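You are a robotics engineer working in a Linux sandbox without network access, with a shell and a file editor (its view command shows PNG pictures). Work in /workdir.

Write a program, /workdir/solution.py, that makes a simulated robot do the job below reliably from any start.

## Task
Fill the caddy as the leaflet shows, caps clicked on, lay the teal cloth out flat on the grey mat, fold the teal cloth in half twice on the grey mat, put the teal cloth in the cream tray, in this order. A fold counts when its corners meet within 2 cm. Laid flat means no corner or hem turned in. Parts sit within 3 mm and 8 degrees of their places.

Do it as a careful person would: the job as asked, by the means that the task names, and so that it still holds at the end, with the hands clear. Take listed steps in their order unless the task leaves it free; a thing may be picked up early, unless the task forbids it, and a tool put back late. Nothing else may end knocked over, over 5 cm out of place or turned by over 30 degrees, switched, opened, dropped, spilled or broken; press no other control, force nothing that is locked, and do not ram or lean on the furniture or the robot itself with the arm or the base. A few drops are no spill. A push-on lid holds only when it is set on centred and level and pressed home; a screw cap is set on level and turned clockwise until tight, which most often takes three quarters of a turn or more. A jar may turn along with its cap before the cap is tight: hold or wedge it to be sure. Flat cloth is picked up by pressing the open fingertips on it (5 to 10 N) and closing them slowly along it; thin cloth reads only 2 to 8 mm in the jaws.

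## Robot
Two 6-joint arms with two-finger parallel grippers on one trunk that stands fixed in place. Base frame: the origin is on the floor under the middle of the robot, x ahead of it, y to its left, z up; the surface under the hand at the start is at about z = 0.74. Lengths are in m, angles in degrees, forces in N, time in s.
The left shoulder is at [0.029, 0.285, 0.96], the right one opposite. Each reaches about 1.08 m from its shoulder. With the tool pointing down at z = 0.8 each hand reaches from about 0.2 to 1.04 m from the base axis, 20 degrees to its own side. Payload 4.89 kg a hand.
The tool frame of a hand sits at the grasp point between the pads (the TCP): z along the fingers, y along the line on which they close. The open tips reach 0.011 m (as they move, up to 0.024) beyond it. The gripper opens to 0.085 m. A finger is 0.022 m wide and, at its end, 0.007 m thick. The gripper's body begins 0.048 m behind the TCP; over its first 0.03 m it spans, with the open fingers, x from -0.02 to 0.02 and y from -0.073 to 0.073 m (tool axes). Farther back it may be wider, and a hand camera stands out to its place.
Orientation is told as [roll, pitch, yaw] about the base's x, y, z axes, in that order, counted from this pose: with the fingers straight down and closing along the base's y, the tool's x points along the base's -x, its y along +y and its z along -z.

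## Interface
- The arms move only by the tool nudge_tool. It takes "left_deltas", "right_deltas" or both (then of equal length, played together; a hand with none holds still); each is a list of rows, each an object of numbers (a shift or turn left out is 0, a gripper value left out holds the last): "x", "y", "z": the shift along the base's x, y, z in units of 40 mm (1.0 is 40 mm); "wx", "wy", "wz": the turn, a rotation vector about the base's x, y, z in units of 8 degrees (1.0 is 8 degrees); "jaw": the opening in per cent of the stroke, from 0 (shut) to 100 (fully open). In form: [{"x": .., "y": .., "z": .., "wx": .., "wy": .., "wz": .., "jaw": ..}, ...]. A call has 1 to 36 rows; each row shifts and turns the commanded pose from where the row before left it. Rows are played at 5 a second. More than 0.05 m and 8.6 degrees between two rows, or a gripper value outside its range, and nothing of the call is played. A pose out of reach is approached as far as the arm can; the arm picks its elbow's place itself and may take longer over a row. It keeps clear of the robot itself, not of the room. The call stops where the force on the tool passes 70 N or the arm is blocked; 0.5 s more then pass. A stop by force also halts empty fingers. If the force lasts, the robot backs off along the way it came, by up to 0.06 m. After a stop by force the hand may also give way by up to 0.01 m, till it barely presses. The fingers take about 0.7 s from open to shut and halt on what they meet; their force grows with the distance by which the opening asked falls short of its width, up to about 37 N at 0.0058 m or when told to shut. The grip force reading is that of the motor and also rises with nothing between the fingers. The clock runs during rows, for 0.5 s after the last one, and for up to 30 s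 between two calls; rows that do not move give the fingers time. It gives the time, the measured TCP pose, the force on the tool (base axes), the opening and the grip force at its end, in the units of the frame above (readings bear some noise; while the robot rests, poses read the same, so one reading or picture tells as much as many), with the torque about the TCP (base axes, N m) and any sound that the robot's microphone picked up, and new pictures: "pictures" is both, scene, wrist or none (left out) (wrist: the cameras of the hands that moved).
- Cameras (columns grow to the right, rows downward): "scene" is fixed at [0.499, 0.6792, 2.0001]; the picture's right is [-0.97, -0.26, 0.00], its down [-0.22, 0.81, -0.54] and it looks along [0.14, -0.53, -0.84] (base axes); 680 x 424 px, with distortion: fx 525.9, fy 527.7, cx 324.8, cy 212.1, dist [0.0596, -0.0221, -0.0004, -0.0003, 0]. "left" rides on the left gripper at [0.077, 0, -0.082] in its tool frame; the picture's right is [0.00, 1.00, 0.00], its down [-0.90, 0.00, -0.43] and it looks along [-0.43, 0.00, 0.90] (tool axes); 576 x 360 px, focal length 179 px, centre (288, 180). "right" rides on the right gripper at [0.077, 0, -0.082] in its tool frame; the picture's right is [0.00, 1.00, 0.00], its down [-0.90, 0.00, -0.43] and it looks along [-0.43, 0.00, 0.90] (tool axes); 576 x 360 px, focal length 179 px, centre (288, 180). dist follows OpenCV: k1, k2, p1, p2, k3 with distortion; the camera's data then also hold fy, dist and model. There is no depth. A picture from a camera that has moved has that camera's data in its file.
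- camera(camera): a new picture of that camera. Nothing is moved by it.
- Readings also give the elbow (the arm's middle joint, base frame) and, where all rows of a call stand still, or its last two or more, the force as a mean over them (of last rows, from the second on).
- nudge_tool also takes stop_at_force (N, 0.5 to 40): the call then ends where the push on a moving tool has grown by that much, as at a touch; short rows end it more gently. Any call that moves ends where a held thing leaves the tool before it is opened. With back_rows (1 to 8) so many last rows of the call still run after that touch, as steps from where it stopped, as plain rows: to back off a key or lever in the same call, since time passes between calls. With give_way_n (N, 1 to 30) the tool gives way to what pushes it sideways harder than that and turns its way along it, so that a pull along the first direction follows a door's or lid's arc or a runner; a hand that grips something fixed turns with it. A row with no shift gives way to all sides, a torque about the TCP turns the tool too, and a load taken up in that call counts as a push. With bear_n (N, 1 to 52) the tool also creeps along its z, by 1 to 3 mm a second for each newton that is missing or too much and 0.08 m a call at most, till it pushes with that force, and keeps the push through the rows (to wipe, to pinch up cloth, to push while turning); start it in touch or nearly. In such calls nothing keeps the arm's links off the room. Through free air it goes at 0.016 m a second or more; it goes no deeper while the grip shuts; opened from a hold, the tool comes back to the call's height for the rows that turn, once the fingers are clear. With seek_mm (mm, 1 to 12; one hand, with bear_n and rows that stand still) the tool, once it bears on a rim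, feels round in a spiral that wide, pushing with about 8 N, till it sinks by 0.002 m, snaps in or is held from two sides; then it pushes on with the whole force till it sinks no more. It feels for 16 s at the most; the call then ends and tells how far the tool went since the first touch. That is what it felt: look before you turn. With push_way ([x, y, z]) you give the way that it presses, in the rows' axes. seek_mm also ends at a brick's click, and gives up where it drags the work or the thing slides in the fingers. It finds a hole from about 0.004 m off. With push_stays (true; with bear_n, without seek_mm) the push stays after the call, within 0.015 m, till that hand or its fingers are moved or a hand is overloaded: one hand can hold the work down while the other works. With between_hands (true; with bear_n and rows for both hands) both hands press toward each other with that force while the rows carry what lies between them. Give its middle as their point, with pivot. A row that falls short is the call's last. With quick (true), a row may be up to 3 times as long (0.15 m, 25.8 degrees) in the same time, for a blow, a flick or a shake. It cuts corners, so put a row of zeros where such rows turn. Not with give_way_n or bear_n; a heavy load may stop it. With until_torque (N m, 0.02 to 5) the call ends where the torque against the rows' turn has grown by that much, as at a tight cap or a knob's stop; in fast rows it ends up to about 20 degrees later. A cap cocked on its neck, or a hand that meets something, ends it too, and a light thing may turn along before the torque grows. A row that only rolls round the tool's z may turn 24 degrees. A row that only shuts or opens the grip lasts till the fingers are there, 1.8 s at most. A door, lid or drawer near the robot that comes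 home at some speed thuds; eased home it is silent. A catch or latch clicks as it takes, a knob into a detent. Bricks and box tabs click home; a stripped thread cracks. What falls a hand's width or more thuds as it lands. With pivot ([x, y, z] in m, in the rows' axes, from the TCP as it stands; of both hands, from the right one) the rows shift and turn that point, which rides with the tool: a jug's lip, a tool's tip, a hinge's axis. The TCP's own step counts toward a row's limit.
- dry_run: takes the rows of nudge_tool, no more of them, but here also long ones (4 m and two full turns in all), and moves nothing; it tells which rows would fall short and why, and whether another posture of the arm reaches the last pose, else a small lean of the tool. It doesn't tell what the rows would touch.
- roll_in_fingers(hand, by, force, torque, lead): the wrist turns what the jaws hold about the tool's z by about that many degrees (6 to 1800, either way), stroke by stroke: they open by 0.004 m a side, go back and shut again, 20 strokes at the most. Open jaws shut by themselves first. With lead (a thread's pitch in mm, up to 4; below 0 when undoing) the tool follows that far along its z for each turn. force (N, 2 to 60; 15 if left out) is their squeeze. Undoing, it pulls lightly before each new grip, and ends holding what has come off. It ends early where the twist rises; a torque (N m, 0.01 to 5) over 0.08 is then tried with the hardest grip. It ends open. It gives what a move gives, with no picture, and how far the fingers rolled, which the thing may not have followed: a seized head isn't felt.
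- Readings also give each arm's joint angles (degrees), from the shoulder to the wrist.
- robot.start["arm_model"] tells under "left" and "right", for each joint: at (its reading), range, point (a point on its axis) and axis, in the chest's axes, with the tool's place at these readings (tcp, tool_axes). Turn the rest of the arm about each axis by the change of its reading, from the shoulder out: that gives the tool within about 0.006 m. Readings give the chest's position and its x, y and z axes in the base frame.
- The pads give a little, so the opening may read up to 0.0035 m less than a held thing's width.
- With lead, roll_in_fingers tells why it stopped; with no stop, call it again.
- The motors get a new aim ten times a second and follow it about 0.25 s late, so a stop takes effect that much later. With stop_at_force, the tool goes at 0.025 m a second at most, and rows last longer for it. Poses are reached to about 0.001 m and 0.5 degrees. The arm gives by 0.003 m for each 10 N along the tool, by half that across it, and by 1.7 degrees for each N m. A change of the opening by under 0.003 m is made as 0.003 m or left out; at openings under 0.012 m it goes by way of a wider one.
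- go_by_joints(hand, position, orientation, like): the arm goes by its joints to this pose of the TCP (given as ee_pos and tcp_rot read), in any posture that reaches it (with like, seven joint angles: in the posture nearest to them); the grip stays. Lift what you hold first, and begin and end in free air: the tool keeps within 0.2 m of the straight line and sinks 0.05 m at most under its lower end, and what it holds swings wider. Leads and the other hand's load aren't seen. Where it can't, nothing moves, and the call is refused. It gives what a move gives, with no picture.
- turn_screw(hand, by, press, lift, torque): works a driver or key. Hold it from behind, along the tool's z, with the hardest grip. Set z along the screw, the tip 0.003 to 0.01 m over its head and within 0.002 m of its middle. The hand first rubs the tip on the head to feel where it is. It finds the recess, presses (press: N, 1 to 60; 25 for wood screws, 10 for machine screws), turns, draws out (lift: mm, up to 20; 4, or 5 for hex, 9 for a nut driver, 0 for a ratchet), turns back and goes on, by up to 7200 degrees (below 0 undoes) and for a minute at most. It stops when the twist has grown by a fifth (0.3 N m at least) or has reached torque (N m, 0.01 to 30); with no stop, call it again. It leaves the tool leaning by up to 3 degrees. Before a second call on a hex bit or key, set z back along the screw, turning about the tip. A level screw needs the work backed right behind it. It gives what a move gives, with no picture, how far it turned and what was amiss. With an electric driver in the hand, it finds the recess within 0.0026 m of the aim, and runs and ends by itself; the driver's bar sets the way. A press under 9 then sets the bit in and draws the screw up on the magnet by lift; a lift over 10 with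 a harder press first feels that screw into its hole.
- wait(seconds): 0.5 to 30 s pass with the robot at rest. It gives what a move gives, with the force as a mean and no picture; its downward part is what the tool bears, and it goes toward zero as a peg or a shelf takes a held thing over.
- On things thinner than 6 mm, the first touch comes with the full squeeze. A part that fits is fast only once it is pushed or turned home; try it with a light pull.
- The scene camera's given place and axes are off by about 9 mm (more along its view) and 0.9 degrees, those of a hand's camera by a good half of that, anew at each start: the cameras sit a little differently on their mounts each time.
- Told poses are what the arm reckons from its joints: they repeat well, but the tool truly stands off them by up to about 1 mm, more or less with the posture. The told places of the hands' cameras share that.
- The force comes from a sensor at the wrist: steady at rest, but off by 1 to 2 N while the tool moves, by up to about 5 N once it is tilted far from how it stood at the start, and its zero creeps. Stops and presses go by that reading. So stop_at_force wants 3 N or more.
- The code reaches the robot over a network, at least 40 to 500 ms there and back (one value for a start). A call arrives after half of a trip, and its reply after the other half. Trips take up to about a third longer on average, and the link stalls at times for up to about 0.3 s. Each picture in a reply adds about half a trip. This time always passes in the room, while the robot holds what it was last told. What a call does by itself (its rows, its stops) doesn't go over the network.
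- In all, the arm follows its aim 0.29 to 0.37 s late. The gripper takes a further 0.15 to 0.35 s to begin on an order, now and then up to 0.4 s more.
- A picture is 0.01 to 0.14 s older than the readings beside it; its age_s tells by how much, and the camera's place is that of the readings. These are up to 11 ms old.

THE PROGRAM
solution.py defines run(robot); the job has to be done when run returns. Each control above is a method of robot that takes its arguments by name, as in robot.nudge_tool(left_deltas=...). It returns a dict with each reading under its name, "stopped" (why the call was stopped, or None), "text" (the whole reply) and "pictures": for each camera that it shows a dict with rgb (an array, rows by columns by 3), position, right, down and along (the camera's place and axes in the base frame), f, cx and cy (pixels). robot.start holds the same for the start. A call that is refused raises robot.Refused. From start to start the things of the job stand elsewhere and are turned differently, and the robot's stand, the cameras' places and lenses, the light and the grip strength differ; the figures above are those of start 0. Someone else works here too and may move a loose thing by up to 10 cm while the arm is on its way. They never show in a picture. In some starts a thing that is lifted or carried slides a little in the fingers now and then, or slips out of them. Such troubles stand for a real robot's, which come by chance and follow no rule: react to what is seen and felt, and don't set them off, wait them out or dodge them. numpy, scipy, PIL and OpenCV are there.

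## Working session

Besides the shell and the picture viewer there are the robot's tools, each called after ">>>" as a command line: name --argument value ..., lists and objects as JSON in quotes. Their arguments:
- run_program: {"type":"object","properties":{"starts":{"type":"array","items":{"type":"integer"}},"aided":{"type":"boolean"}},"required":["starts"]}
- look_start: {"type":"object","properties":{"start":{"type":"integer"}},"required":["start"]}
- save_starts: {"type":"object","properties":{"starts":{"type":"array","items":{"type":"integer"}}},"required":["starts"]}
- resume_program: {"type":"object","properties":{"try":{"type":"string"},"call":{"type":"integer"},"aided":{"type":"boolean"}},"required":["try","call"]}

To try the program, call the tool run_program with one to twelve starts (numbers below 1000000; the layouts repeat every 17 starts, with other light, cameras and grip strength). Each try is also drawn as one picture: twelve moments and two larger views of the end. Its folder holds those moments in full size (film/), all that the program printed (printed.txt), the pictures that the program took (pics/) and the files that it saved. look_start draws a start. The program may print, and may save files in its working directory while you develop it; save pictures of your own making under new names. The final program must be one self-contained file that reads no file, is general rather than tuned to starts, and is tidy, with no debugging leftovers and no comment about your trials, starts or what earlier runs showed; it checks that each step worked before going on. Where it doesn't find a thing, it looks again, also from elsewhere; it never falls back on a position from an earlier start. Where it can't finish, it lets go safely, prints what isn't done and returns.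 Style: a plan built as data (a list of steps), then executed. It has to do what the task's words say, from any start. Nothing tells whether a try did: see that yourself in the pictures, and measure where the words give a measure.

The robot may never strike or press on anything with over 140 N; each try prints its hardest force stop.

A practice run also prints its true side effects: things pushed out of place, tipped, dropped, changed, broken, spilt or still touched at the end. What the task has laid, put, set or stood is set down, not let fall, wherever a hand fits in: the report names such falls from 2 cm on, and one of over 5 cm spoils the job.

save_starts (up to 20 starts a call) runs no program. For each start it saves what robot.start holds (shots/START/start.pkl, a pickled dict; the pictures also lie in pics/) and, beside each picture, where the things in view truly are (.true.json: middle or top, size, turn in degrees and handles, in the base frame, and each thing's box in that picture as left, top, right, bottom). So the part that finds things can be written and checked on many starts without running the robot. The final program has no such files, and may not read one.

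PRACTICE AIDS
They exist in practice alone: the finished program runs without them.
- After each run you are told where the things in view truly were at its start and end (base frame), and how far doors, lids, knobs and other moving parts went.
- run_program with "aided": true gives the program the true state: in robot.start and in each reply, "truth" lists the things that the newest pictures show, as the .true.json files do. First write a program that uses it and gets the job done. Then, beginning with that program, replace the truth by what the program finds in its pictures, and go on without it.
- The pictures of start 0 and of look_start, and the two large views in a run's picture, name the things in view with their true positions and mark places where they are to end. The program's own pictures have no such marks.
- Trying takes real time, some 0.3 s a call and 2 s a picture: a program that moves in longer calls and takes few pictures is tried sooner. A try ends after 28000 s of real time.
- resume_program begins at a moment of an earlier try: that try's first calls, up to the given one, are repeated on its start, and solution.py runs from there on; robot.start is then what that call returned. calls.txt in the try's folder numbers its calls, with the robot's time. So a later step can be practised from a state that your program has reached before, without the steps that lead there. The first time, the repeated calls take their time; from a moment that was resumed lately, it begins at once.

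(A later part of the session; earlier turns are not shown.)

```bash
cd /workdir && cat dev/i_spread.py
```

```text
# ---------------------------------------------------------------- spreading the cloth

LANE = -0.09
FLAT_AHEAD = -0.02
ALONG_HEM, OFF_HEM = 0.042, 0.022
DIAGONAL = CLOTH_SIDE * 2 ** 0.5


def take_tip(place, hand, tip, along, yaw=0.0, clear=0.008):
    """Pinches the cloth a little way in from a point of its outline: at a corner, on the hem that runs most this way."""
    hem, other_hem = sorted(tip.hems, key=lambda h: -h @ along)
    for more, force in ((0.0, 8), (0.008, 10), (0.014, 12)):
        if 70 < tip.angle < 125:
            xy, way = tip.xy + (ALONG_HEM + more / 2) * hem + OFF_HEM * other_hem, hem
        else:
            xy, way = tip.xy + (0.045 + more / 2) * tip.inward, tip.inward
        if pinch(place, {hand: (xy, down(closing_along(way, yaw - 20 * SIDE[hand])))}, 0.048 + more, clear, force):
            return
    raise Lost("the cloth can't be pinched up")


def put_down(place, hand):
    rig = place.rig
    rig.shift(0.025, **{hand: tips_over(place, hand, tips_of(rig, hand), 0.012, down(rig.yaw(hand)))})
    release(place, hand)


def shake(place, hands, way):
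    """Shakes what hangs from the hands, so that it falls open."""
    rows = [dict(zip("xyz", (share * np.asarray(way) / ROW_SHIFT).tolist())) for share in (0.5, -1, 1, -1, 1, -1, 0.5)]
    place.rig.play({hand: rows + [{}] * 8 for hand in hands}, quick=True)


def trail(place, hand):
    """Lets the cloth hang from the hand and drags it down along the mat: its lowest corner comes to lie last."""
    rig, side, other = place.rig, SIDE[hand], OTHER[hand]
    axes = down(rig.yaw(hand))

    def over(left, height):
        return {hand: tips_over(place, hand, place.spot(LANE, 0.03 + left * side), height, axes)}

    place.fly(**{other: aside(place, other)})
    here = tips_of(rig, hand)
    carry(place, {hand: tips_over(place, hand, here, max(here[2], 0.2), axes)}, over(-0.1, 0.42), still=2)
    hang(place, 'before')  #DEV
    shake(place, [hand], [0, 0, -0.1]); hang(place, 'z')  #DEV
    shake(place, [hand], [0, 0.1, 0])
    hang(place, 'y')  #DEV
    carry(place, over(-0.14, 0.37), over(0.17, 0.08), over(0.22, 0.07), step=0.03)
    return look_at_cloth(place, other, place.spot(LANE, -0.06 * side), 0.91)


def take_diagonal(place, hand):
    """From one hold anywhere, goes from corner to corner till the hands hold two opposite ones. Gives their distance."""
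    rig = place.rig
    for count in range(8):
        outline, other = trail(place, hand), OTHER[hand]
        tip = outline.end(-SIDE[hand] * heading(place.mat.yaw + 90))
        length = dist(at(tip.xy, 0), tips_of(rig, hand))
        note('trail', round(length, 3), round(tip.angle), held(place))  #DEV
        show('trail', outline, [tip.xy], place.spot(LANE, 0.03))  #DEV
        if length < 0.275:
            put_down(place, hand)
            place.fly(**{hand: aside(place, hand)})
        take_tip(place, other, tip, (-1) ** count * heading(place.mat.yaw))
        if length >= 0.275:
            width = stretch(place, {each: down(rig.yaw(each)) for each in HANDS}, 0.25, DIAGONAL - 0.045)
            if width > 0.28:
                return width
            release(place, hand, gap=0.06)
        hand = other
    raise Lost("the cloth doesn't hang out to its length")


def stretch(place, axes, height, most):
    """Lifts the cloth with both hands and draws them apart till it is taut. Gives the width at which it just is."""
    rig, middle = place.rig, place.spot(-0.03, 0.0)
    left, right = (tips_of(rig, hand)[:2] for hand in HANDS)
    width = max(0.17, min(dist(left, right), most) - 0.03)
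    level = {hand: down(rig.yaw(hand)) for hand in HANDS}
    carry(place, abreast(place, (left + right) / 2, bearing(left - right) - 90, width, 0.14, level),
          abreast(place, middle, place.mat.yaw, width, height, axes), step=0.03, still=2)

    def pull():
        return (rig.force("right") - rig.force("left"))[:2] @ heading(place.mat.yaw + 90) / 2

    slack = pull()
    while width < most:
        width += 0.012
        carry(place, abreast(place, middle, place.mat.yaw, width, height, axes), still=3)
        if pull() - slack > 0.9:
            break
    note('stretch', round(width, 3), round(pull() - slack, 1), round(slack, 1), held(place))  #DEV
    return width - 0.008 - 0.004 * (pull() - slack)


def drag_down(place, axes, width, way):
    """Lays what hangs from both hands by drawing it toward the robot as they sink; way lists (ahead, height)."""
    carry(place, *(abreast(place, place.spot(ahead, 0.0), place.mat.yaw, width, height, axes) for ahead, height in way),
          step=0.025)


def take_neighbours(place, width):
    """From two opposite corners, lays a triangle and moves the right hand to its point."""
    rig = place.rig
    axes = {hand: down(rig.yaw(hand)) for hand in HANDS}
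    shake(place, HANDS, [0.06, 0, 0])
    drag_down(place, axes, width, ((0.09, 0.24), (0.09, 0.21), (-0.1, 0.05), (-0.15, 0.014)))
    release(place, "right")
    outline = look_at_cloth(place, "right", place.spot(-0.03, -0.03))
    tip = outline.end(heading(place.mat.yaw))
    show('triangle', outline, [tip.xy], place.spot(-.02, 0))  #DEV
    take_tip(place, "right", tip, -heading(place.mat.yaw + 90), yaw=65)


def whole_hem(place, outline):
    """Grips near two corners that a whole hem joins, for both hands to reach; None if there are none."""
    corners, found = [tip for tip in outline.corners() if 65 < tip.angle < 115], []
    for left in corners:
        for right in corners:
            way, length = unit(left.xy - right.xy), dist(left.xy, right.xy)
            askew = abs(wrap(bearing(way) - place.mat.yaw - 90))
            if not (CLOTH_SIDE - 0.03 < length < CLOTH_SIDE + 0.015 and askew < 100):
                continue
            grips, bent = {}, np.abs(outline.depth(np.linspace(left.xy, right.xy, 30))).max()
            for hand, tip in zip(HANDS, (left, right)):
                hem, other_hem = sorted(tip.hems, key=lambda h: -SIDE[hand] * h @ way)
                grips[hand] = (tip.xy + ALONG_HEM * hem + OFF_HEM * other_hem,
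                               down(closing_along(hem, np.clip(bearing(way) - 90 - 90 * SIDE[hand], -70, 70))))
                pose = tips_over(place, hand, grips[hand][0], 0.0, grips[hand][1])
                if pose.axes[2, 2] > -0.85 or abs(pose.axes[2, 1]) > 0.05 or not place.table.covers(tip.xy, -0.005):
                    bent = np.inf
            if bent < 0.025:
                flaws = abs(left.angle - 90) + abs(right.angle - 90) + 1000 * (bent + abs(length - CLOTH_SIDE))
                flap_ahead = (outline.centre - left.xy) @ across(way) > 0
                found.append((flaws + askew / 9 + 15 * flap_ahead, grips))
    return min(found, key=lambda f: f[0])[1] if found else None


def pinch_both(place, grips, gap):
    for more in (0.0, 0.008, 0.016):
        holding = pinch(place, grips, gap + more, force=PINCH_FORCE + 250 * more)
        grips = {hand: grip for hand, grip in grips.items() if hand not in holding}
        if not grips:
            return
    raise Lost("the cloth can't be pinched up")


def far_hem_grips(place, outline):
    """Places inside the hem that lies farthest ahead, to draw the cloth by, and the length of that hem."""
    left, right = (outline.end(heading(place.mat.yaw + 45 * SIDE[hand]), 0.008).xy for hand in HANDS)
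    way, length = unit(left - right), dist(left, right)
    middle = outline.edge((left + right) / 2 + 0.05 * across(way), -across(way)) + 0.04 * across(way)
    middle = max((middle, (left + right) / 2 + 0.04 * across(way)), key=lambda xy: xy @ across(way))
    half = max(length / 2 - 0.05, 0.088)
    return {hand: (middle + SIDE[hand] * half * way, down(closing_along(way))) for hand in HANDS}, length


def draw_onto_mat(place, grips, hem_length):
    """With both hands pressing on the cloth, slides it square onto the mat and draws its far hem straight."""
    rig = place.rig
    slack = CLOTH_SIDE - hem_length
    width = dist(grips["left"][0], grips["right"][0]) + (slack if 0 < slack < 0.04 else 0.0)
    goal = {hand: tips_over(place, hand, place.spot(FLAT_AHEAD + CLOTH_SIDE / 2 - 0.04, SIDE[hand] * width / 2), 0.0,
                            down(place.mat.yaw), rig.gap(hand)) for hand in HANDS}
    for _ in range(3):
        if rig.move(0.01, 1, dict(bear_n=9, push_way=DOWNWARD), **goal) or not rig.felt_leave():
            break
    rise(place, HANDS, 0.04)


def lay_over_edge(place):
    """Lays the cloth down with its held hem just beyond the table's edge, where that falls straight by its own weight,
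    and slides it back onto the mat. False if too little of it lay on the table: the left hand then still holds it."""
    rig, edge = place.rig, place.table.low[0]
    askew = wrap(bearing(tips_of(rig, "left") - tips_of(rig, "right")) - place.mat.yaw - 90)
    axes = {hand: down(rig.yaw(hand) - askew) for hand in HANDS}
    width = stretch(place, axes, 0.31, CLOTH_SIDE - 0.03)
    hang(place, 'two')  #DEV
    shake(place, HANDS, [0.07, 0, 0])
    hang(place, 'twox')  #DEV
    drag_down(place, axes, width, ((edge + 0.29, 0.3), (edge + 0.29, 0.26), (edge + 0.07, 0.045), (edge - 0.03, 0.012)))
    rig.set_gap(right=0.04)
    rise(place, ["right"], 0.06)
    outline = look_at_cloth(place, "right", place.spot(edge + 0.09, -0.05), 0.95)
    grips, hem_length = far_hem_grips(place, outline)
    depth = min((xy - place.spot(edge, 0.0)) @ heading(place.mat.yaw) for xy, _ in grips.values())
    note('edge', round(depth, 3), round(hem_length, 3))  #DEV
    show('edge', outline, [g[0] for g in grips.values()], place.spot(-.06, 0))  #DEV
    if depth < 0.1 or hem_length < 0.17 or outline.depth([xy for xy, _ in grips.values()]).min() < 0.005:
        carry(place, {"left": tips_over(place, "left", tips_of(rig, "left"), 0.06, axes["left"])})
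        return False
    press_on(place, {"right": grips["right"]}, 0.07, 6, push_stays=True)
    rig.set_gap(left=0.04)
    rise(place, ["left"], 0.06)
    press_on(place, {"left": grips["left"]}, 0.07, 6)
    draw_onto_mat(place, grips, hem_length)
    return True


def tauten(place, outline, quad):
    """Presses on two opposite corners and draws them apart by as much as they lack; then the other two."""
    rig = place.rig
    for ahead in (1, -1):
        ends = {hand: quad.point(ahead * SIDE[hand], SIDE[hand]) for hand in HANDS}
        way, slack = unit(ends["left"] - ends["right"]), DIAGONAL - dist(*ends.values())
        grips = {hand: (xy - SIDE[hand] * 0.06 * way, down(closing_along(across(way)))) for hand, xy in ends.items()}
        press_on(place, grips, 0.05, 8)
        out = at(way * np.clip(slack / 2 + 0.003, 0.003, 0.02), 0.0)
        rig.move(0.003, 2, dict(bear_n=8, push_way=DOWNWARD),
                 **{hand: Pose(rig.position(hand) + SIDE[hand] * out) for hand in HANDS})
        note('taut', round(slack, 3), [rig.force(h) for h in HANDS])  #DEV
        rise(place, HANDS, 0.04)


def lay_out(place, outline):
    """Picks the cloth up as it lies and lays it out anew."""
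    grips = whole_hem(place, outline) if outline.area > 0.6 * CLOTH_SIDE ** 2 else None
    if grips:
        show('hem', outline, [g[0] for g in grips.values()], place.spot(-.02, 0)); note('hem', [bearing(g[1][:, 1]) - 90 for g in grips.values()])  #DEV
        pinch_both(place, grips, 0.048)
    else:
        hand = "left" if (outline.centre - place.mat.centre) @ heading(place.mat.yaw + 90) > -0.03 else "right"
        place.fly(**{OTHER[hand]: aside(place, OTHER[hand])})
        if outline.area < 0.5 * CLOTH_SIDE ** 2:
            outline = look_at_cloth(place, hand, outline.centre)
        tip = outline.end(heading(place.mat.yaw + 30 * SIDE[hand]))
        show('heap', outline, [tip.xy])  #DEV
        take_tip(place, hand, tip, -heading(place.mat.yaw), clear=0.012)
        take_neighbours(place, take_diagonal(place, hand))
    for _ in range(3):
        if lay_over_edge(place):
            return
        take_neighbours(place, take_diagonal(place, "left"))
    raise Lost("the cloth doesn't hang open")


def let_cloth_go(place):
    """Sets down on the mat whatever the hands still hold of the cloth."""
    rig = place.rig
    holding = [hand for hand in HANDS if EMPTY_GAP < rig.gap(hand) < 0.012]
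    for hand in HANDS:
        if hand not in holding:
            place.fly(**{hand: aside(place, hand)})
    if holding:
        for height in (0.2, 0.02):
            rig.shift(0.03, **{hand: tips_over(place, hand, place.spot(-0.03, 0.18 * SIDE[hand] * (len(holding) - 1) / 2),
                                               height, down(rig.yaw(hand))) for hand in holding})
        release(place, *holding)


def stroke_out(place, quad, u, v):
    """Holds the opposite corner down and strokes a turned-up corner outward."""
    rig, hand = place.rig, "left" if v > 0 else "right"
    corner, opposite = quad.point(u, v), quad.point(-u, -v)
    way = unit(corner - opposite)
    place.fly(**{hand: place.hover(hand, corner, 0.88)})
    press_on(place, {OTHER[hand]: (opposite + 0.09 * way, down(closing_along(across(way))))}, 0.05, 16, push_stays=True)
    axes = rig.leaning(hand, [at(corner + 0.025 * way, z) for z in (0.77, 0.82)], down(closing_along(way)), True)
    start = 0.035 + 2 * quad.lacks[Quad.SIGNS.index((u, v))]
    press_on(place, {hand: (corner - start * way, axes)}, 0.024, 2)
    rig.go(hand, Pose(rig.position(hand) + at((start + 0.02) * way, 0)), step=0.004, bear_n=2, push_way=DOWNWARD)
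    rise(place, [hand], 0.06)
    rise(place, [OTHER[hand]], 0.06)


def lay_flat(place):
    """Gives the four hems of the cloth once it lies flat on the mat."""
    tautened = stroked = laid = 0
    for _ in range(24):
        outline = overview(place)
        quad = Quad(outline, place.mat.yaw)
        note('quad', quad.sides, round(quad.ragged, 4), quad.lacks, round(quad.skew, 1), round(quad.yaw), quad.centre - place.mat.centre)  #DEV
        show('laid', outline, quad.corners, place.spot(-.02, 0))  #DEV
        short, lenience = CLOTH_SIDE - quad.sides.min(), 0.002 * min(laid, 3)
        square = short < 0.012 + lenience and quad.ragged < 0.008 + lenience and on_mat(place, outline.points, 0.003)
        if tautened and square and quad.lacks.max() < 0.01 + lenience:
            return quad
        try:
            if short < 0.035 and quad.ragged < 0.02 and tautened < 1 + (not square) and on_mat(place, outline.points, 0.02):
                note('TAUTEN')  #DEV
                tauten(place, outline, quad)
                tautened += 1
            elif square and stroked < 3 and quad.lacks.max() < 0.045:
                note('STROKE', Quad.SIGNS[np.argmax(quad.lacks)])  #DEV
                stroke_out(place, quad, *Quad.SIGNS[np.argmax(quad.lacks)])
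                stroked += 1
            else:
                tautened, stroked, laid = 0, 0, laid + 1
                lay_out(place, outline)
        except Lost as trouble:
            note('LOST', trouble)  #DEV
            let_cloth_go(place)
    raise Failed("the cloth doesn't come to lie flat")
```

```bash
cd /workdir && cat dev/j_fold.py dev/k_tray.py dev/e_room.py; cat dev/x_util.py dev/devlog.py dev/x_s2.py dev/x_f6.py
```

```text
# ---------------------------------------------------------------- folding the cloth

SPLAY = 25
TURN = 60
STRIP_AHEAD = -0.018
BARED = 0.0065
SPRING_BACK = np.array([0.0025, 0.001])
INSIDE = 0.001  #DEV


def facing(angle, splay=0.0, tilt=0.0):
    """Tool axes for two hands that hold a fold between them: cameras outward, fingers closing across the fold."""
    return {hand: turn(at(heading(angle + 90), 0) * -tilt) @ down(angle - 90 * SIDE[hand],
                                                                  -SIDE[hand] * splay * heading(angle + 90))
            for hand in HANDS}


def fold_along(place, spots, gap, splay, angle, end, drag):
    """Lifts the cloth by the line between two spots, so that it hangs doubled, and lays it down facing this way
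    with that line at the given end. The half that was nearer to the robot comes to lie underneath."""
    middle, width = sum(spots.values()) / 2, dist(*spots.values())
    first, way = bearing(spots["left"] - spots["right"]) - 90, heading(angle)
    place.fly(LOW_TRAVEL_Z, **abreast(place, middle, first, 0.26, 0.11, facing(first, splay)))
    pinch_both(place, {hand: (spots[hand], axes) for hand, axes in facing(first, splay).items()}, gap)
    handpics(place, 'pin')  #DEV
    start = end + (0.14 + drag) * way
    carry(place, abreast(place, middle, first, width, 0.165, facing(first, splay)),
          *(abreast(place, middle + share * (start - middle), first + share * (angle - first), width, 0.16,
                    facing(first + share * (angle - first), splay)) for share in (0.5, 1.0)), step=0.02, still=1)
    place.rig.look('scene'); errors(angle)  #DEV
    low = 0.008 + splay / 6000
    way_down = ((0.14 + drag, 0.14, 0), (0.125, 0.105, 0), (0.035, 0.03, 20 - splay / 2), (0.02, low, 30 - splay / 2),
                (0.0, low, 30 - splay / 2))
    stations = [abreast(place, end + ahead * way, angle, width, height, facing(angle, splay, tilt))
                for ahead, height, tilt in way_down]
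    sweep(place, stations[:3], step=0.015)
    sweep(place, stations[3:], step=0.008, still=1)
    release(place, *HANDS, gap=0.026)


def bared_widths(views, outline, first, last, out):
    """How wide the lower layer shows along the edge that lies this way from a line inside the outline.

    The upper layer's hem is traced as a smooth line by the shade that it casts here and there."""
    steps = np.arange(0.0, 0.025, 0.0005)
    edges = np.array([outline.edge(xy, out) for xy in np.linspace(first, last, int(dist(first, last) / 0.002))])
    edges = ndimage.gaussian_filter1d(edges, 1.5, axis=0, mode="nearest")
    contrast, weights = 0.0, 1e-9
    for view in views:
        inner, outer = (view.project(lifted(edges[:, None] - (steps[:, None] + s) * out, CLOTH_Z)) for s in (0.001, -0.001))
        weight = view.sees(inner) / np.linalg.norm(lifted(edges, CLOTH_Z) - view.origin, axis=1)[:, None] ** 4
        contrast = contrast + weight * np.log((view.sample(inner)[..., 1] + 1) / (view.sample(outer)[..., 1] + 1))
        weights = weights + weight
    contrast = ndimage.uniform_filter1d(contrast / weights, 3, axis=0)
    score = np.clip(contrast - np.where(steps < 0.0035, 0.06, 0.035), 0, 0.2) - 0.3 * steps + 0.008 * (steps == 0)
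    bend = 0.03 * ((steps[:, None] - steps) / 0.0005) ** 2
    totals = [score[0]]
    for row in score[1:]:
        totals.append(row + (totals[-1] - bend).max(1))
    line = [np.argmax(totals[-1])]
    for total in totals[-2::-1]:
        line.append(np.argmax(total - bend[line[-1]]))
    return steps[line[::-1]]


class Strip:
    """The cloth folded once, its open edge ahead, and how far its lower layer shows there and at the two ends."""

    def __init__(self, place, centre, angle):
        rig, out = place.rig, heading(angle)
        poses = abreast(place, centre + 0.05 * out, angle, 0.23, 0.085, facing(angle))
        place.fly(0.84, 2, **{hand: pose._replace(gap=STROKE) for hand, pose in poses.items()})
        views = [rig.look(hand) for hand in HANDS]
        outline = see_cloth(views, around(centre))
        if outline is None or outline.depth(centre)[0] < 0.03:
            raise Lost("the cloth isn't where it was laid")
        self.quad = quad = Quad(outline, angle)
        if abs(quad.length - CLOTH_SIDE / 2) > 0.02 or abs(quad.width - CLOTH_SIDE) > 0.03:
            raise Lost("the first fold is askew")
        out, left = heading(quad.yaw), heading(quad.yaw + 90)

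        stretches = np.array_split(bared_widths(views, outline, quad.point(0.3, 0.9), quad.point(0.3, -0.9), out), 5)
        self.bared, self.bared_middle = dict(left=stretches[0].mean(), right=stretches[-1].mean()), stretches[2].mean()
        self.ends = {hand: bared_widths(views, outline, quad.point(0.8, 0.6 * SIDE[hand]), quad.point(0.0, 0.6 * SIDE[hand]),
                                        SIDE[hand] * left)[:8].mean() for hand in HANDS}
        reach = np.mean([(outline.edge(quad.point(0, v), out) - quad.point(1, 0)) @ out for v in np.linspace(-0.15, 0.15, 7)])
        self.hem = quad.point(1, 0) + reach * out
        note('strip', quad.sides, round(quad.yaw, 1), 'bared', np.array([self.bared['left'], self.bared_middle, self.bared['right']]) * 1000, 'ends', np.array([*self.ends.values()]) * 1000)  #DEV
        show('bare', outline, [self.hem], place.spot(-.02, 0), 0.2); errors(quad.yaw)  #DEV

    def slides(self):
        """How each hand is to slide the upper layer, ahead and left, for the corners to meet."""
        ahead = {hand: (width if width > 0.0015 else -0.002) - 0.004 for hand, width in self.bared.items()}
        left = (self.ends["left"] - self.ends["right"]) / (1 + (min(self.ends.values()) > 0.002))
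        return {hand: np.array([ahead[hand], left]) for hand in HANDS}


def slide_layer(place, angle, spots, slides):
    """Presses on the upper layer and slides it, ahead and left, by a little more than it springs back."""
    rig = place.rig
    press_on(place, {hand: (xy, facing(angle)[hand]) for hand, xy in spots.items()}, 0.06, 7)
    rig.move(0.003, 2, dict(bear_n=7, push_way=DOWNWARD),
             **{hand: Pose(rig.position(hand) + at(frame(angle) @ (slide + np.clip(slide, -SPRING_BACK, SPRING_BACK)), 0))
                for hand, slide in slides.items()})
    rise(place, spots, 0.03)


def fold_turn(place):
    """How the first fold is turned, so that the hand that is nearer to the mat has the farther way."""
    return place.mat.yaw + (TURN if place.mat.centre[1] < 0.03 else -TURN)


def opener(place):
    """The hand on whose side the open edge lies after the first fold."""
    return "left" if fold_turn(place) > place.mat.yaw else "right"


def fold_once(place):
    flat = Quad(overview(place), place.mat.yaw)
    spots = {hand: flat.point(0.03, SIDE[hand] * (1 - 0.04 / flat.width)) for hand in HANDS}
    angle = fold_turn(place)
    fold_along(place, spots, 0.04, 0, angle, place.spot(STRIP_AHEAD, 0.0) - 0.075 * heading(angle), 0.05)


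def line_up_layers(place):
    """Slides the upper layer square on the lower one. A seam of that stays bare, since a pinch takes only the layers
    that the finger tips lie on."""
    strip, squared = Strip(place, place.spot(STRIP_AHEAD, 0.0), fold_turn(place)), 0
    for _ in range(7):
        slides, quad = strip.slides(), strip.quad
        if squared < 3 and np.abs([*slides.values()]).max() > 0.004:
            note('slides', slides)  #DEV
            spots = {hand: quad.point(0.2, 0) + SIDE[hand] * 0.112 * heading(quad.yaw + 90) for hand in HANDS}
            slide_layer(place, quad.yaw, spots, slides)
            squared += 1
        elif not BARED - 0.0015 < strip.bared_middle < BARED + 0.003:
            hand, squared = OTHER[opener(place)], 3
            place.fly(LOW_TRAVEL_Z, **{opener(place): aside(place, opener(place))})
            slide_layer(place, quad.yaw, {hand: quad.point(0.2, 0)}, {hand: np.array([strip.bared_middle - BARED, 0.0])})
            place.fly(LOW_TRAVEL_Z, **{hand: abreast(place, quad.centre, quad.yaw, 0.26, 0.1, facing(quad.yaw))[hand]})
        else:
            return strip
        strip = Strip(place, quad.centre, quad.yaw)
    raise Lost("the layers don't slide on each other")


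def fold_again(place):
    strip = line_up_layers(place)
    out = heading(strip.quad.yaw)
    spots = {opener(place): strip.hem - (INSIDE + 0.011 * np.cos(np.radians(SPLAY))) * out,
             OTHER[opener(place)]: strip.quad.point(-1, 0) + 0.018 * out}
    fold_along(place, {hand: spots[hand] for hand in HANDS}, 0.046, SPLAY, place.mat.yaw, place.spot(-0.11, 0.0), 0.06)
    outline = overview(place)
    quad = Quad(outline, place.mat.yaw)
    note('quad', quad.sides, round(quad.ragged, 4), quad.lacks, round(quad.skew, 1), round(quad.yaw), quad.centre - place.mat.centre)  #DEV
    show('fold2', outline, quad.corners, place.spot(-.02, 0), 0.12); errors(place.mat.yaw)  #DEV
    if np.abs(quad.sides - CLOTH_SIDE / 2).max() > 0.025:
        raise Lost("the second fold is askew")


# ---------------------------------------------------------------- putting the cloth in the tray

TRAY_SIDE, TRAY_INSIDE, TRAY_RIM_Z = 0.21, 0.2, TABLE_Z + 0.022
BEARER = "left"


def see_tray(views, grid):
    centre, yaw, contrast = square_search(grid, overhead(views, grid, "cream", (TABLE_Z + TRAY_RIM_Z) / 2), TRAY_SIDE, 0.015)
    see_tray.contrast = contrast  #DEV
    return Square(centre, yaw) if contrast > 0.45 else None


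def find_tray(place):
    views = []
    for ahead, left, z in ((0.06, 0.3, 0.98), (0.02, 0.45, 1.0), (-0.1, 0.36, 1.05), (0.0, 0.1, 1.05)):
        views.append(place.look_from(BEARER, place.hover(BEARER, place.spot(ahead, left), z, gap=0.0)))
        tray = see_tray(views, place.grid(0.003))
        if tray and len(views) > 1:
            return tray
    raise Failed("the cream tray is not to be seen")


def towing(start, facing_out, stops):
    """Points along a smooth way through the stops, and how a cloth that is drawn along it by its edge faces at each."""
    line = np.vstack([start] + [np.linspace(a, b, int(dist(a, b) / 0.002) + 2)[1:] for a, b in zip([start] + stops, stops)])
    line = ndimage.gaussian_filter1d(line, 10, axis=0, mode="nearest")
    tail, angles = start - TOW_LENGTH * heading(facing_out), [facing_out]
    for xy in line:
        angles.append(angles[-1] + wrap(bearing(xy - tail) - angles[-1]))
        tail = xy - TOW_LENGTH * heading(angles[-1])
    return list(zip(line, angles[1:]))[::-5][::-1]


TOW_LENGTH = 0.09


def put_in_tray(place):
    rig = place.rig
    tray = find_tray(place)
    note('tray', tray, see_tray.contrast, SPY.truth.get('cream tray'))  #DEV
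    outline = overview(place)
    quad = Quad(outline, place.mat.yaw)
    out = -heading(quad.yaw)
    place.fly(**{OTHER[BEARER]: aside(place, OTHER[BEARER])})

    def inside(left):
        return tray.centre + frame(tray.yaw) @ [-0.005, left]

    axes = rig.leaning(BEARER, [at(inside(left) - [0.012, 0], MAT_Z + 0.08) for left in (-0.2, 0.05)], down(tray.yaw), True)

    def held(angle):
        return turn(at(heading(angle + 90), 0) * 2) @ turn((angle - 90 - tray.yaw) * UP) @ axes

    if not scoop(place, {BEARER: (outline.edge(quad.centre, out), out)}, {BEARER: held(quad.yaw + 180)}, 0.036):
        raise Lost("the folded cloth can't be taken")
    handpics(place, 'pin'); errors(quad.yaw)  #DEV
    here = tips_of(rig, BEARER)[:2]
    way = towing(here, quad.yaw + 180, [place.spot(-0.12, 0.06), place.spot(-0.06, 0.13), place.spot(0.04, 0.13), inside(-0.2), inside(0.055)])
    for k in range(0, len(way), 10):
        path = []
        for xy, angle in way[k:k + 10]:
            left = (xy - tray.centre) @ heading(tray.yaw + 90)
            path.append(tips_over(place, BEARER, xy, np.interp(left, [-0.2, -0.14, -0.06, 0.05], [0.035, 0.06, 0.05, 0.014]), held(angle)))
        rig.go(BEARER, *path, still=1)
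    release(place, BEARER, gap=0.04)
    outline = look_at_cloth(place, BEARER, tray.centre - [0.08, 0], 0.95)
    show('tray', outline); errors(tray.yaw - 90); scenepic(place, 'end', xy=tray.centre)  #DEV


# ---------------------------------------------------------------- the workplace

TRAVEL_Z = 0.93


class Workplace:
    """The robot and what it knows of the table."""

    def __init__(self, robot):
        self.rig = Rig(robot)
        self.mat = self.table = self.caddy = self.tray = None
        self.standing = {}
        self.placed = {}

    def spot(self, ahead, left):
        """A point of the table, counted from the middle of the mat."""
        return self.mat.centre + frame(self.mat.yaw) @ [ahead, left]

    def grid(self, cell):
        corners = np.array([self.spot(x, y) for x in (self.table.low[0], self.table.high[0])
                            for y in (self.table.low[1], self.table.high[1])])
        return Grid(corners.min(0), corners.max(0), cell)

    def hover(self, hand, xy, z, yaw=0.0, gap=STROKE, lean=(0.0, 0.0)):
        return Pose(at(xy, z), self.rig.leaning(hand, at(xy, z), down(yaw, lean)), gap)

    def travel(self, hand, pose, height=TRAVEL_Z):
        """The way to a pose over everything that stands on the table."""
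        here, goal = self.rig.position(hand), pose.position
        if dist(here[:2], goal[:2]) < 0.01:
            return [pose]
        way = []
        if here[2] < height - 0.01:
            way.append(Pose(at(here, height), self.rig.leaning(hand, at(here, height), self.rig.axes(hand))))
        if goal[2] < height - 0.01:
            way.append(Pose(at(goal, height), self.rig.leaning(hand, at(goal, height), pose.axes), pose.gap))
        return way + [pose]

    def fly(self, height=TRAVEL_Z, still=0, **poses):
        for _ in range(3):
            paths = {hand: self.travel(hand, pose, height) for hand, pose in poses.items()}
            if self.rig.move(still=still, **paths) or not self.rig.felt_leave():
                return

    def look_from(self, hand, pose, height=TRAVEL_Z):
        self.fly(height, 1, **{hand: pose})
        return self.rig.look(hand)

    def parked(self, hand, gap=STROKE):
        return self.hover(hand, self.spot(-0.17, 0.38 * SIDE[hand]), 1.0, gap=gap)


def get_bearings(place):
    """Finds the mat and the table, and learns on the mat's edges how the hand cameras sit."""
    rig = place.rig
    views = [rig.view(name, picture) for name, picture in rig.robot.start["pictures"].items()]
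    for ahead in (0.45, 0.6, 0.7):
        place.mat = find_mat(views)
        if place.mat:
            break
        rig.move(still=1, **{hand: place.hover(hand, (ahead, 0.25 * SIDE[hand]), 1.1) for hand in HANDS})
        views = [rig.look(name) for name in rig.cameras]
    if not place.mat:
        raise Failed("the grey mat is not to be seen")

    views, mats = {hand: [] for hand in HANDS}, {}
    for shift in (0.0, 0.03, -0.04):
        for ahead, out, z, yaw, lean in ((-0.04, 0.17, 1.0, 0, 0), (-0.04, 0.17, 0.94, 75, 0), (0.0, 0.17, 0.89, 0, -20),
                                         (-0.04, 0.17, 0.94, -75, 0), (-0.1, 0.3, 0.98, 0, -10)):
            rig.move(still=2, **{hand: place.hover(hand, place.spot(ahead + shift, out * SIDE[hand]), z, yaw * SIDE[hand],
                                                   lean=(lean, 0)) for hand in HANDS})
            for hand in HANDS:
                views[hand].append(rig.look(hand))
        mats = {hand: calibrate(rig.cameras[hand], views[hand], place.mat) for hand in HANDS}
        if all(mats.values()):
            place.mat = Square(*np.array([np.mean(values, 0) for values in zip(*mats.values())], object))
            place.table = find_table(views["left"] + views["right"], place.mat)
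            note(place.mat, place.table[1:], [rig.cameras[h].mount for h in HANDS])  #DEV
            return
    raise Failed("the hand cameras can't be lined up on the mat")


def truth(): return np.array(SPY.truth['teal cloth']['own_corners'])
def held(place):
    if 'teal cloth' not in SPY.truth: return None
    c=truth()-MAT_Z*UP; out={}
    for h in HANDS:
        if place.rig.gap(h)<.01:
            d=np.linalg.norm(c-tips_of(place.rig,h),axis=1); out[h[0]]=(int(d.argmin()),int(d.min()*1000))
    return out
def handpics(place,name):
    ims=[np.clip(place.rig.look(h).raw[90:290,188:388,::-1],0,255).astype(np.uint8) for h in HANDS]
    keep(name,np.vstack([cv2.resize(i,(400,400))[100:300] for i in ims]))
def scenepic(place,name,z=.8,xy=None):
    v=place.rig.look('scene'); u,w=v.project(at(place.spot(0,0) if xy is None else xy,z)).astype(int)
    keep(name,cv2.resize(np.clip(v.raw[max(w-100,0):w+100,max(u-100,0):u+100,::-1],0,255).astype(np.uint8),(400,400),interpolation=cv2.INTER_CUBIC))
def crop(place,h,name,label=''):
    im=cv2.resize(np.clip(place.rig.look(h).raw[100:280,198:378,::-1],0,255).astype(np.uint8),(400,400),interpolation=cv2.INTER_CUBIC)
    cv2.putText(im,label,(2,394),0,.7,(255,255,0),2); keep(name,im)
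def status(place,name):
    o=overview(place); show(name,o,[],place.spot(-.02,0)); return o
def plough(place,h,edge,out,gap,lean0,lean1,fixed,force=8,outside=.004,about=0,tilt=0):
    """outer finger's pad starts `outside` beyond the edge; fixed=1: inner finger stays, 0: symmetric"""
    rig=place.rig; yaw=closing_along(out,about)
    def pose(g,lean):
        ax=turn(at(out,0)*tilt)@down(yaw,-lean*out); s=np.sign(ax[:2,1]@out)
        pad=edge+(outside-(gap-g)*(1+fixed)/2)*out
        tip=at(pad,MAT_Z)+.007*np.sin(np.radians(lean))*UP+.011*abs(ax[2,0])*UP
        return Pose(tip-s*ax[:,1]*g/2-tip_reach(g)*ax[:,2],ax,g)
    p=pose(gap,lean0)
    place.fly(LOW_TRAVEL_Z,**{h:p._replace(position=p.position+.035*UP)})
    rig.shift(.015,1,**{h:p._replace(position=p.position+.006*UP)})
    rig.play({h:[{}]*5},bear_n=force,push_way=DOWNWARD)
    dz=rig.position(h)[2]-p.position[2]; note('press',round(dz*1000,1),rig.force(h),rig.reply[h+'_moment'])
    path=[pose(g,l) for g,l in zip(np.linspace(gap,0,11)[1:],np.linspace(lean0,lean1,11)[1:])]
    path=[q._replace(position=at(q.position,rig.position(h)[2]+q.position[2]-p.position[2])) for q in path]
    rig.go(h,*path,still=2,bear_n=force,push_way=DOWNWARD)
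    rig.shift(.008,2,**{h:Pose(rig.position(h)+.016*UP,gap=0.0)})
    return rig.gap(h)
def errors(angle):
    c=truth(); loc=(c[:,:2]-c[:,:2].mean(0))@frame(angle)
    note('ERR',[(int(round(1000*a)),int(round(1000*b)),round(1000*(z-MAT_Z),1)) for (a,b),z in zip(loc,c[:,2])])
def hang(place,name):
    place.rig.look('scene'); c=truth()-MAT_Z*UP; hs=[h for h in HANDS if place.rig.gap(h)<.012]
    note('hang',name,np.round(1000*(tips_of(place.rig,hs[0])[2]-c[:,2])).astype(int) if hs else None,[int(1000*dist(c[i],c[j])) for i,j in ((0,1),(1,2),(2,3),(3,0),(0,2),(1,3))])
class TimeUp(Exception): pass
def limit(place,seconds):
    fly=place.fly
    def capped(*a,**k):
        if place.rig.reply['time']>seconds: raise TimeUp()
        return fly(*a,**k)
    place.fly=capped

import pickle as _pickle, time as _time, traceback as _tb, builtins as _bi, sys as _sys
class _Spy:
    def __init__(s, robot):
        s._r=robot; s.start=robot.start; s.Refused=robot.Refused; s.n=0; s.f=open('log.pkl','wb'); s.t=open('log.txt','w'); s.truth={}
        s._put(('start',{},robot.start))
    def _put(s,e):
        name,k,r=e; r=dict(r)
        for t in r.get('truth',[]): s.truth[t['name']+('_top' if 'top' in t else '')]=t
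        if r.get('pictures'):
            r['pictures']={c:{**{a:b for a,b in p.items() if a!='rgb'},'png':cv2.imencode('.png',np.asarray(p['rgb']))[1]} for c,p in r['pictures'].items()}
        _pickle.dump((name,k,r),s.f); s.f.flush()
    def note(s,*a):
        with np.printoptions(precision=4,suppress=True): _bi.print('#',s.n,*a,file=s.t,flush=True)
    def __getattr__(s,name):
        fn=getattr(s._r,name)
        def call(**k):
            r=fn(**k); s.n+=1; s._put((name,k,r))
            who=_sys._getframe(1); names=[]
            while who and len(names)<7: names.append(who.f_code.co_name); who=who.f_back
            names=[n for n in names if n not in('play','move','go','look','run','_run','<module>','<listcomp>','<genexpr>')][:2]
            line=f"{s.n} {r.get('time','')} {name[:5]} {'<'.join(names)} {k.get('camera','')}"
            for h in('left','right'):
                if h+'_deltas' in k or (name=='wait'): line+=f" {h[0].upper()} {r[h+'_ee_pos']} {r[h+'_tcp_rot']} F{r.get(h+'_mean force',r[h+'_contact_force'])} g{r[h+'_finger_gap']} {r[h+'_grasp_force']}"
            known=('time','left_','right_','chest','left joints','right joints','taken')
            line+=' '+' | '.join(l.replace('the force on the tool changed by as much as was asked; the commanded pose now lies on the row','TOUCH@').split('@')[0][:150] for l in r['text'].split('\n') if not l.startswith(known+('stops so far','hardest')))
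            c=[t for t in r.get('truth',[]) if t['name']=='teal cloth']
            if c and CLOTHLOG: line+=f"\n      cloth {c[0]['own_corners']} {c[0]['lies_open']} {c[0]['top_z']}"
            _bi.print(line,file=s.t,flush=True)
            return r
        return call
CLOTHLOG=True
SPY=None
def note(*a):
    if SPY: SPY.note(*a)
    else: _bi.print(*a)
def keep(name,img):
    if SPY: cv2.imwrite(f'{SPY.n:04d}_{name}.png',img)
_run=run
def run(robot):
    global SPY
    SPY=_Spy(robot); t=_time.time()
    try: _run(SPY)
    except Exception: note(_tb.format_exc()); _bi.print('CRASH',_tb.format_exc()[-400:])
    _bi.print('real',round(_time.time()-t))
def resume(robot, folder):
    import os
    L=[]
    with open('/workdir/runs/'+folder+'/log.pkl','rb') as f:
        while len(L)<60:
            try: e=_pickle.load(f)
            except Exception: break
            for p in (e[2].get('pictures') or {}).values():
                if 'png' in p: p['rgb']=cv2.imdecode(p.pop('png'),1)
            L.append(e)
    class Fake:
        start=L[0][2]; n=0
        def __getattr__(s,name):
            def call(**k):
                s.n+=1; return L[s.n][2]
            return call
    place=Workplace(Fake()); get_bearings(place)
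    place.rig.robot=robot; place.rig.reply=robot.wait(seconds=0.5)
    return place
def cloth_truth(place,name='scene'):
    place.rig.look(name); t=SPY.truth['teal cloth']; return np.array(t['own_corners'])
def run(robot):
    global CLOTHLOG
    CLOTHLOG=False
    place=Workplace(robot); rig=place.rig
    get_bearings(place); limit(place,800)
    try:
        for step in (lay_flat,fold_once,fold_again,put_in_tray):
            step(place); note('DONE',step.__name__,rig.reply['time'])
    except (TimeUp,Lost) as e: note('END',repr(e))
def run(robot):
    global CLOTHLOG; CLOTHLOG=False
    place=resume(robot,'026_start0'); rig=place.rig
    fold_once(place); fold_again(place)
```

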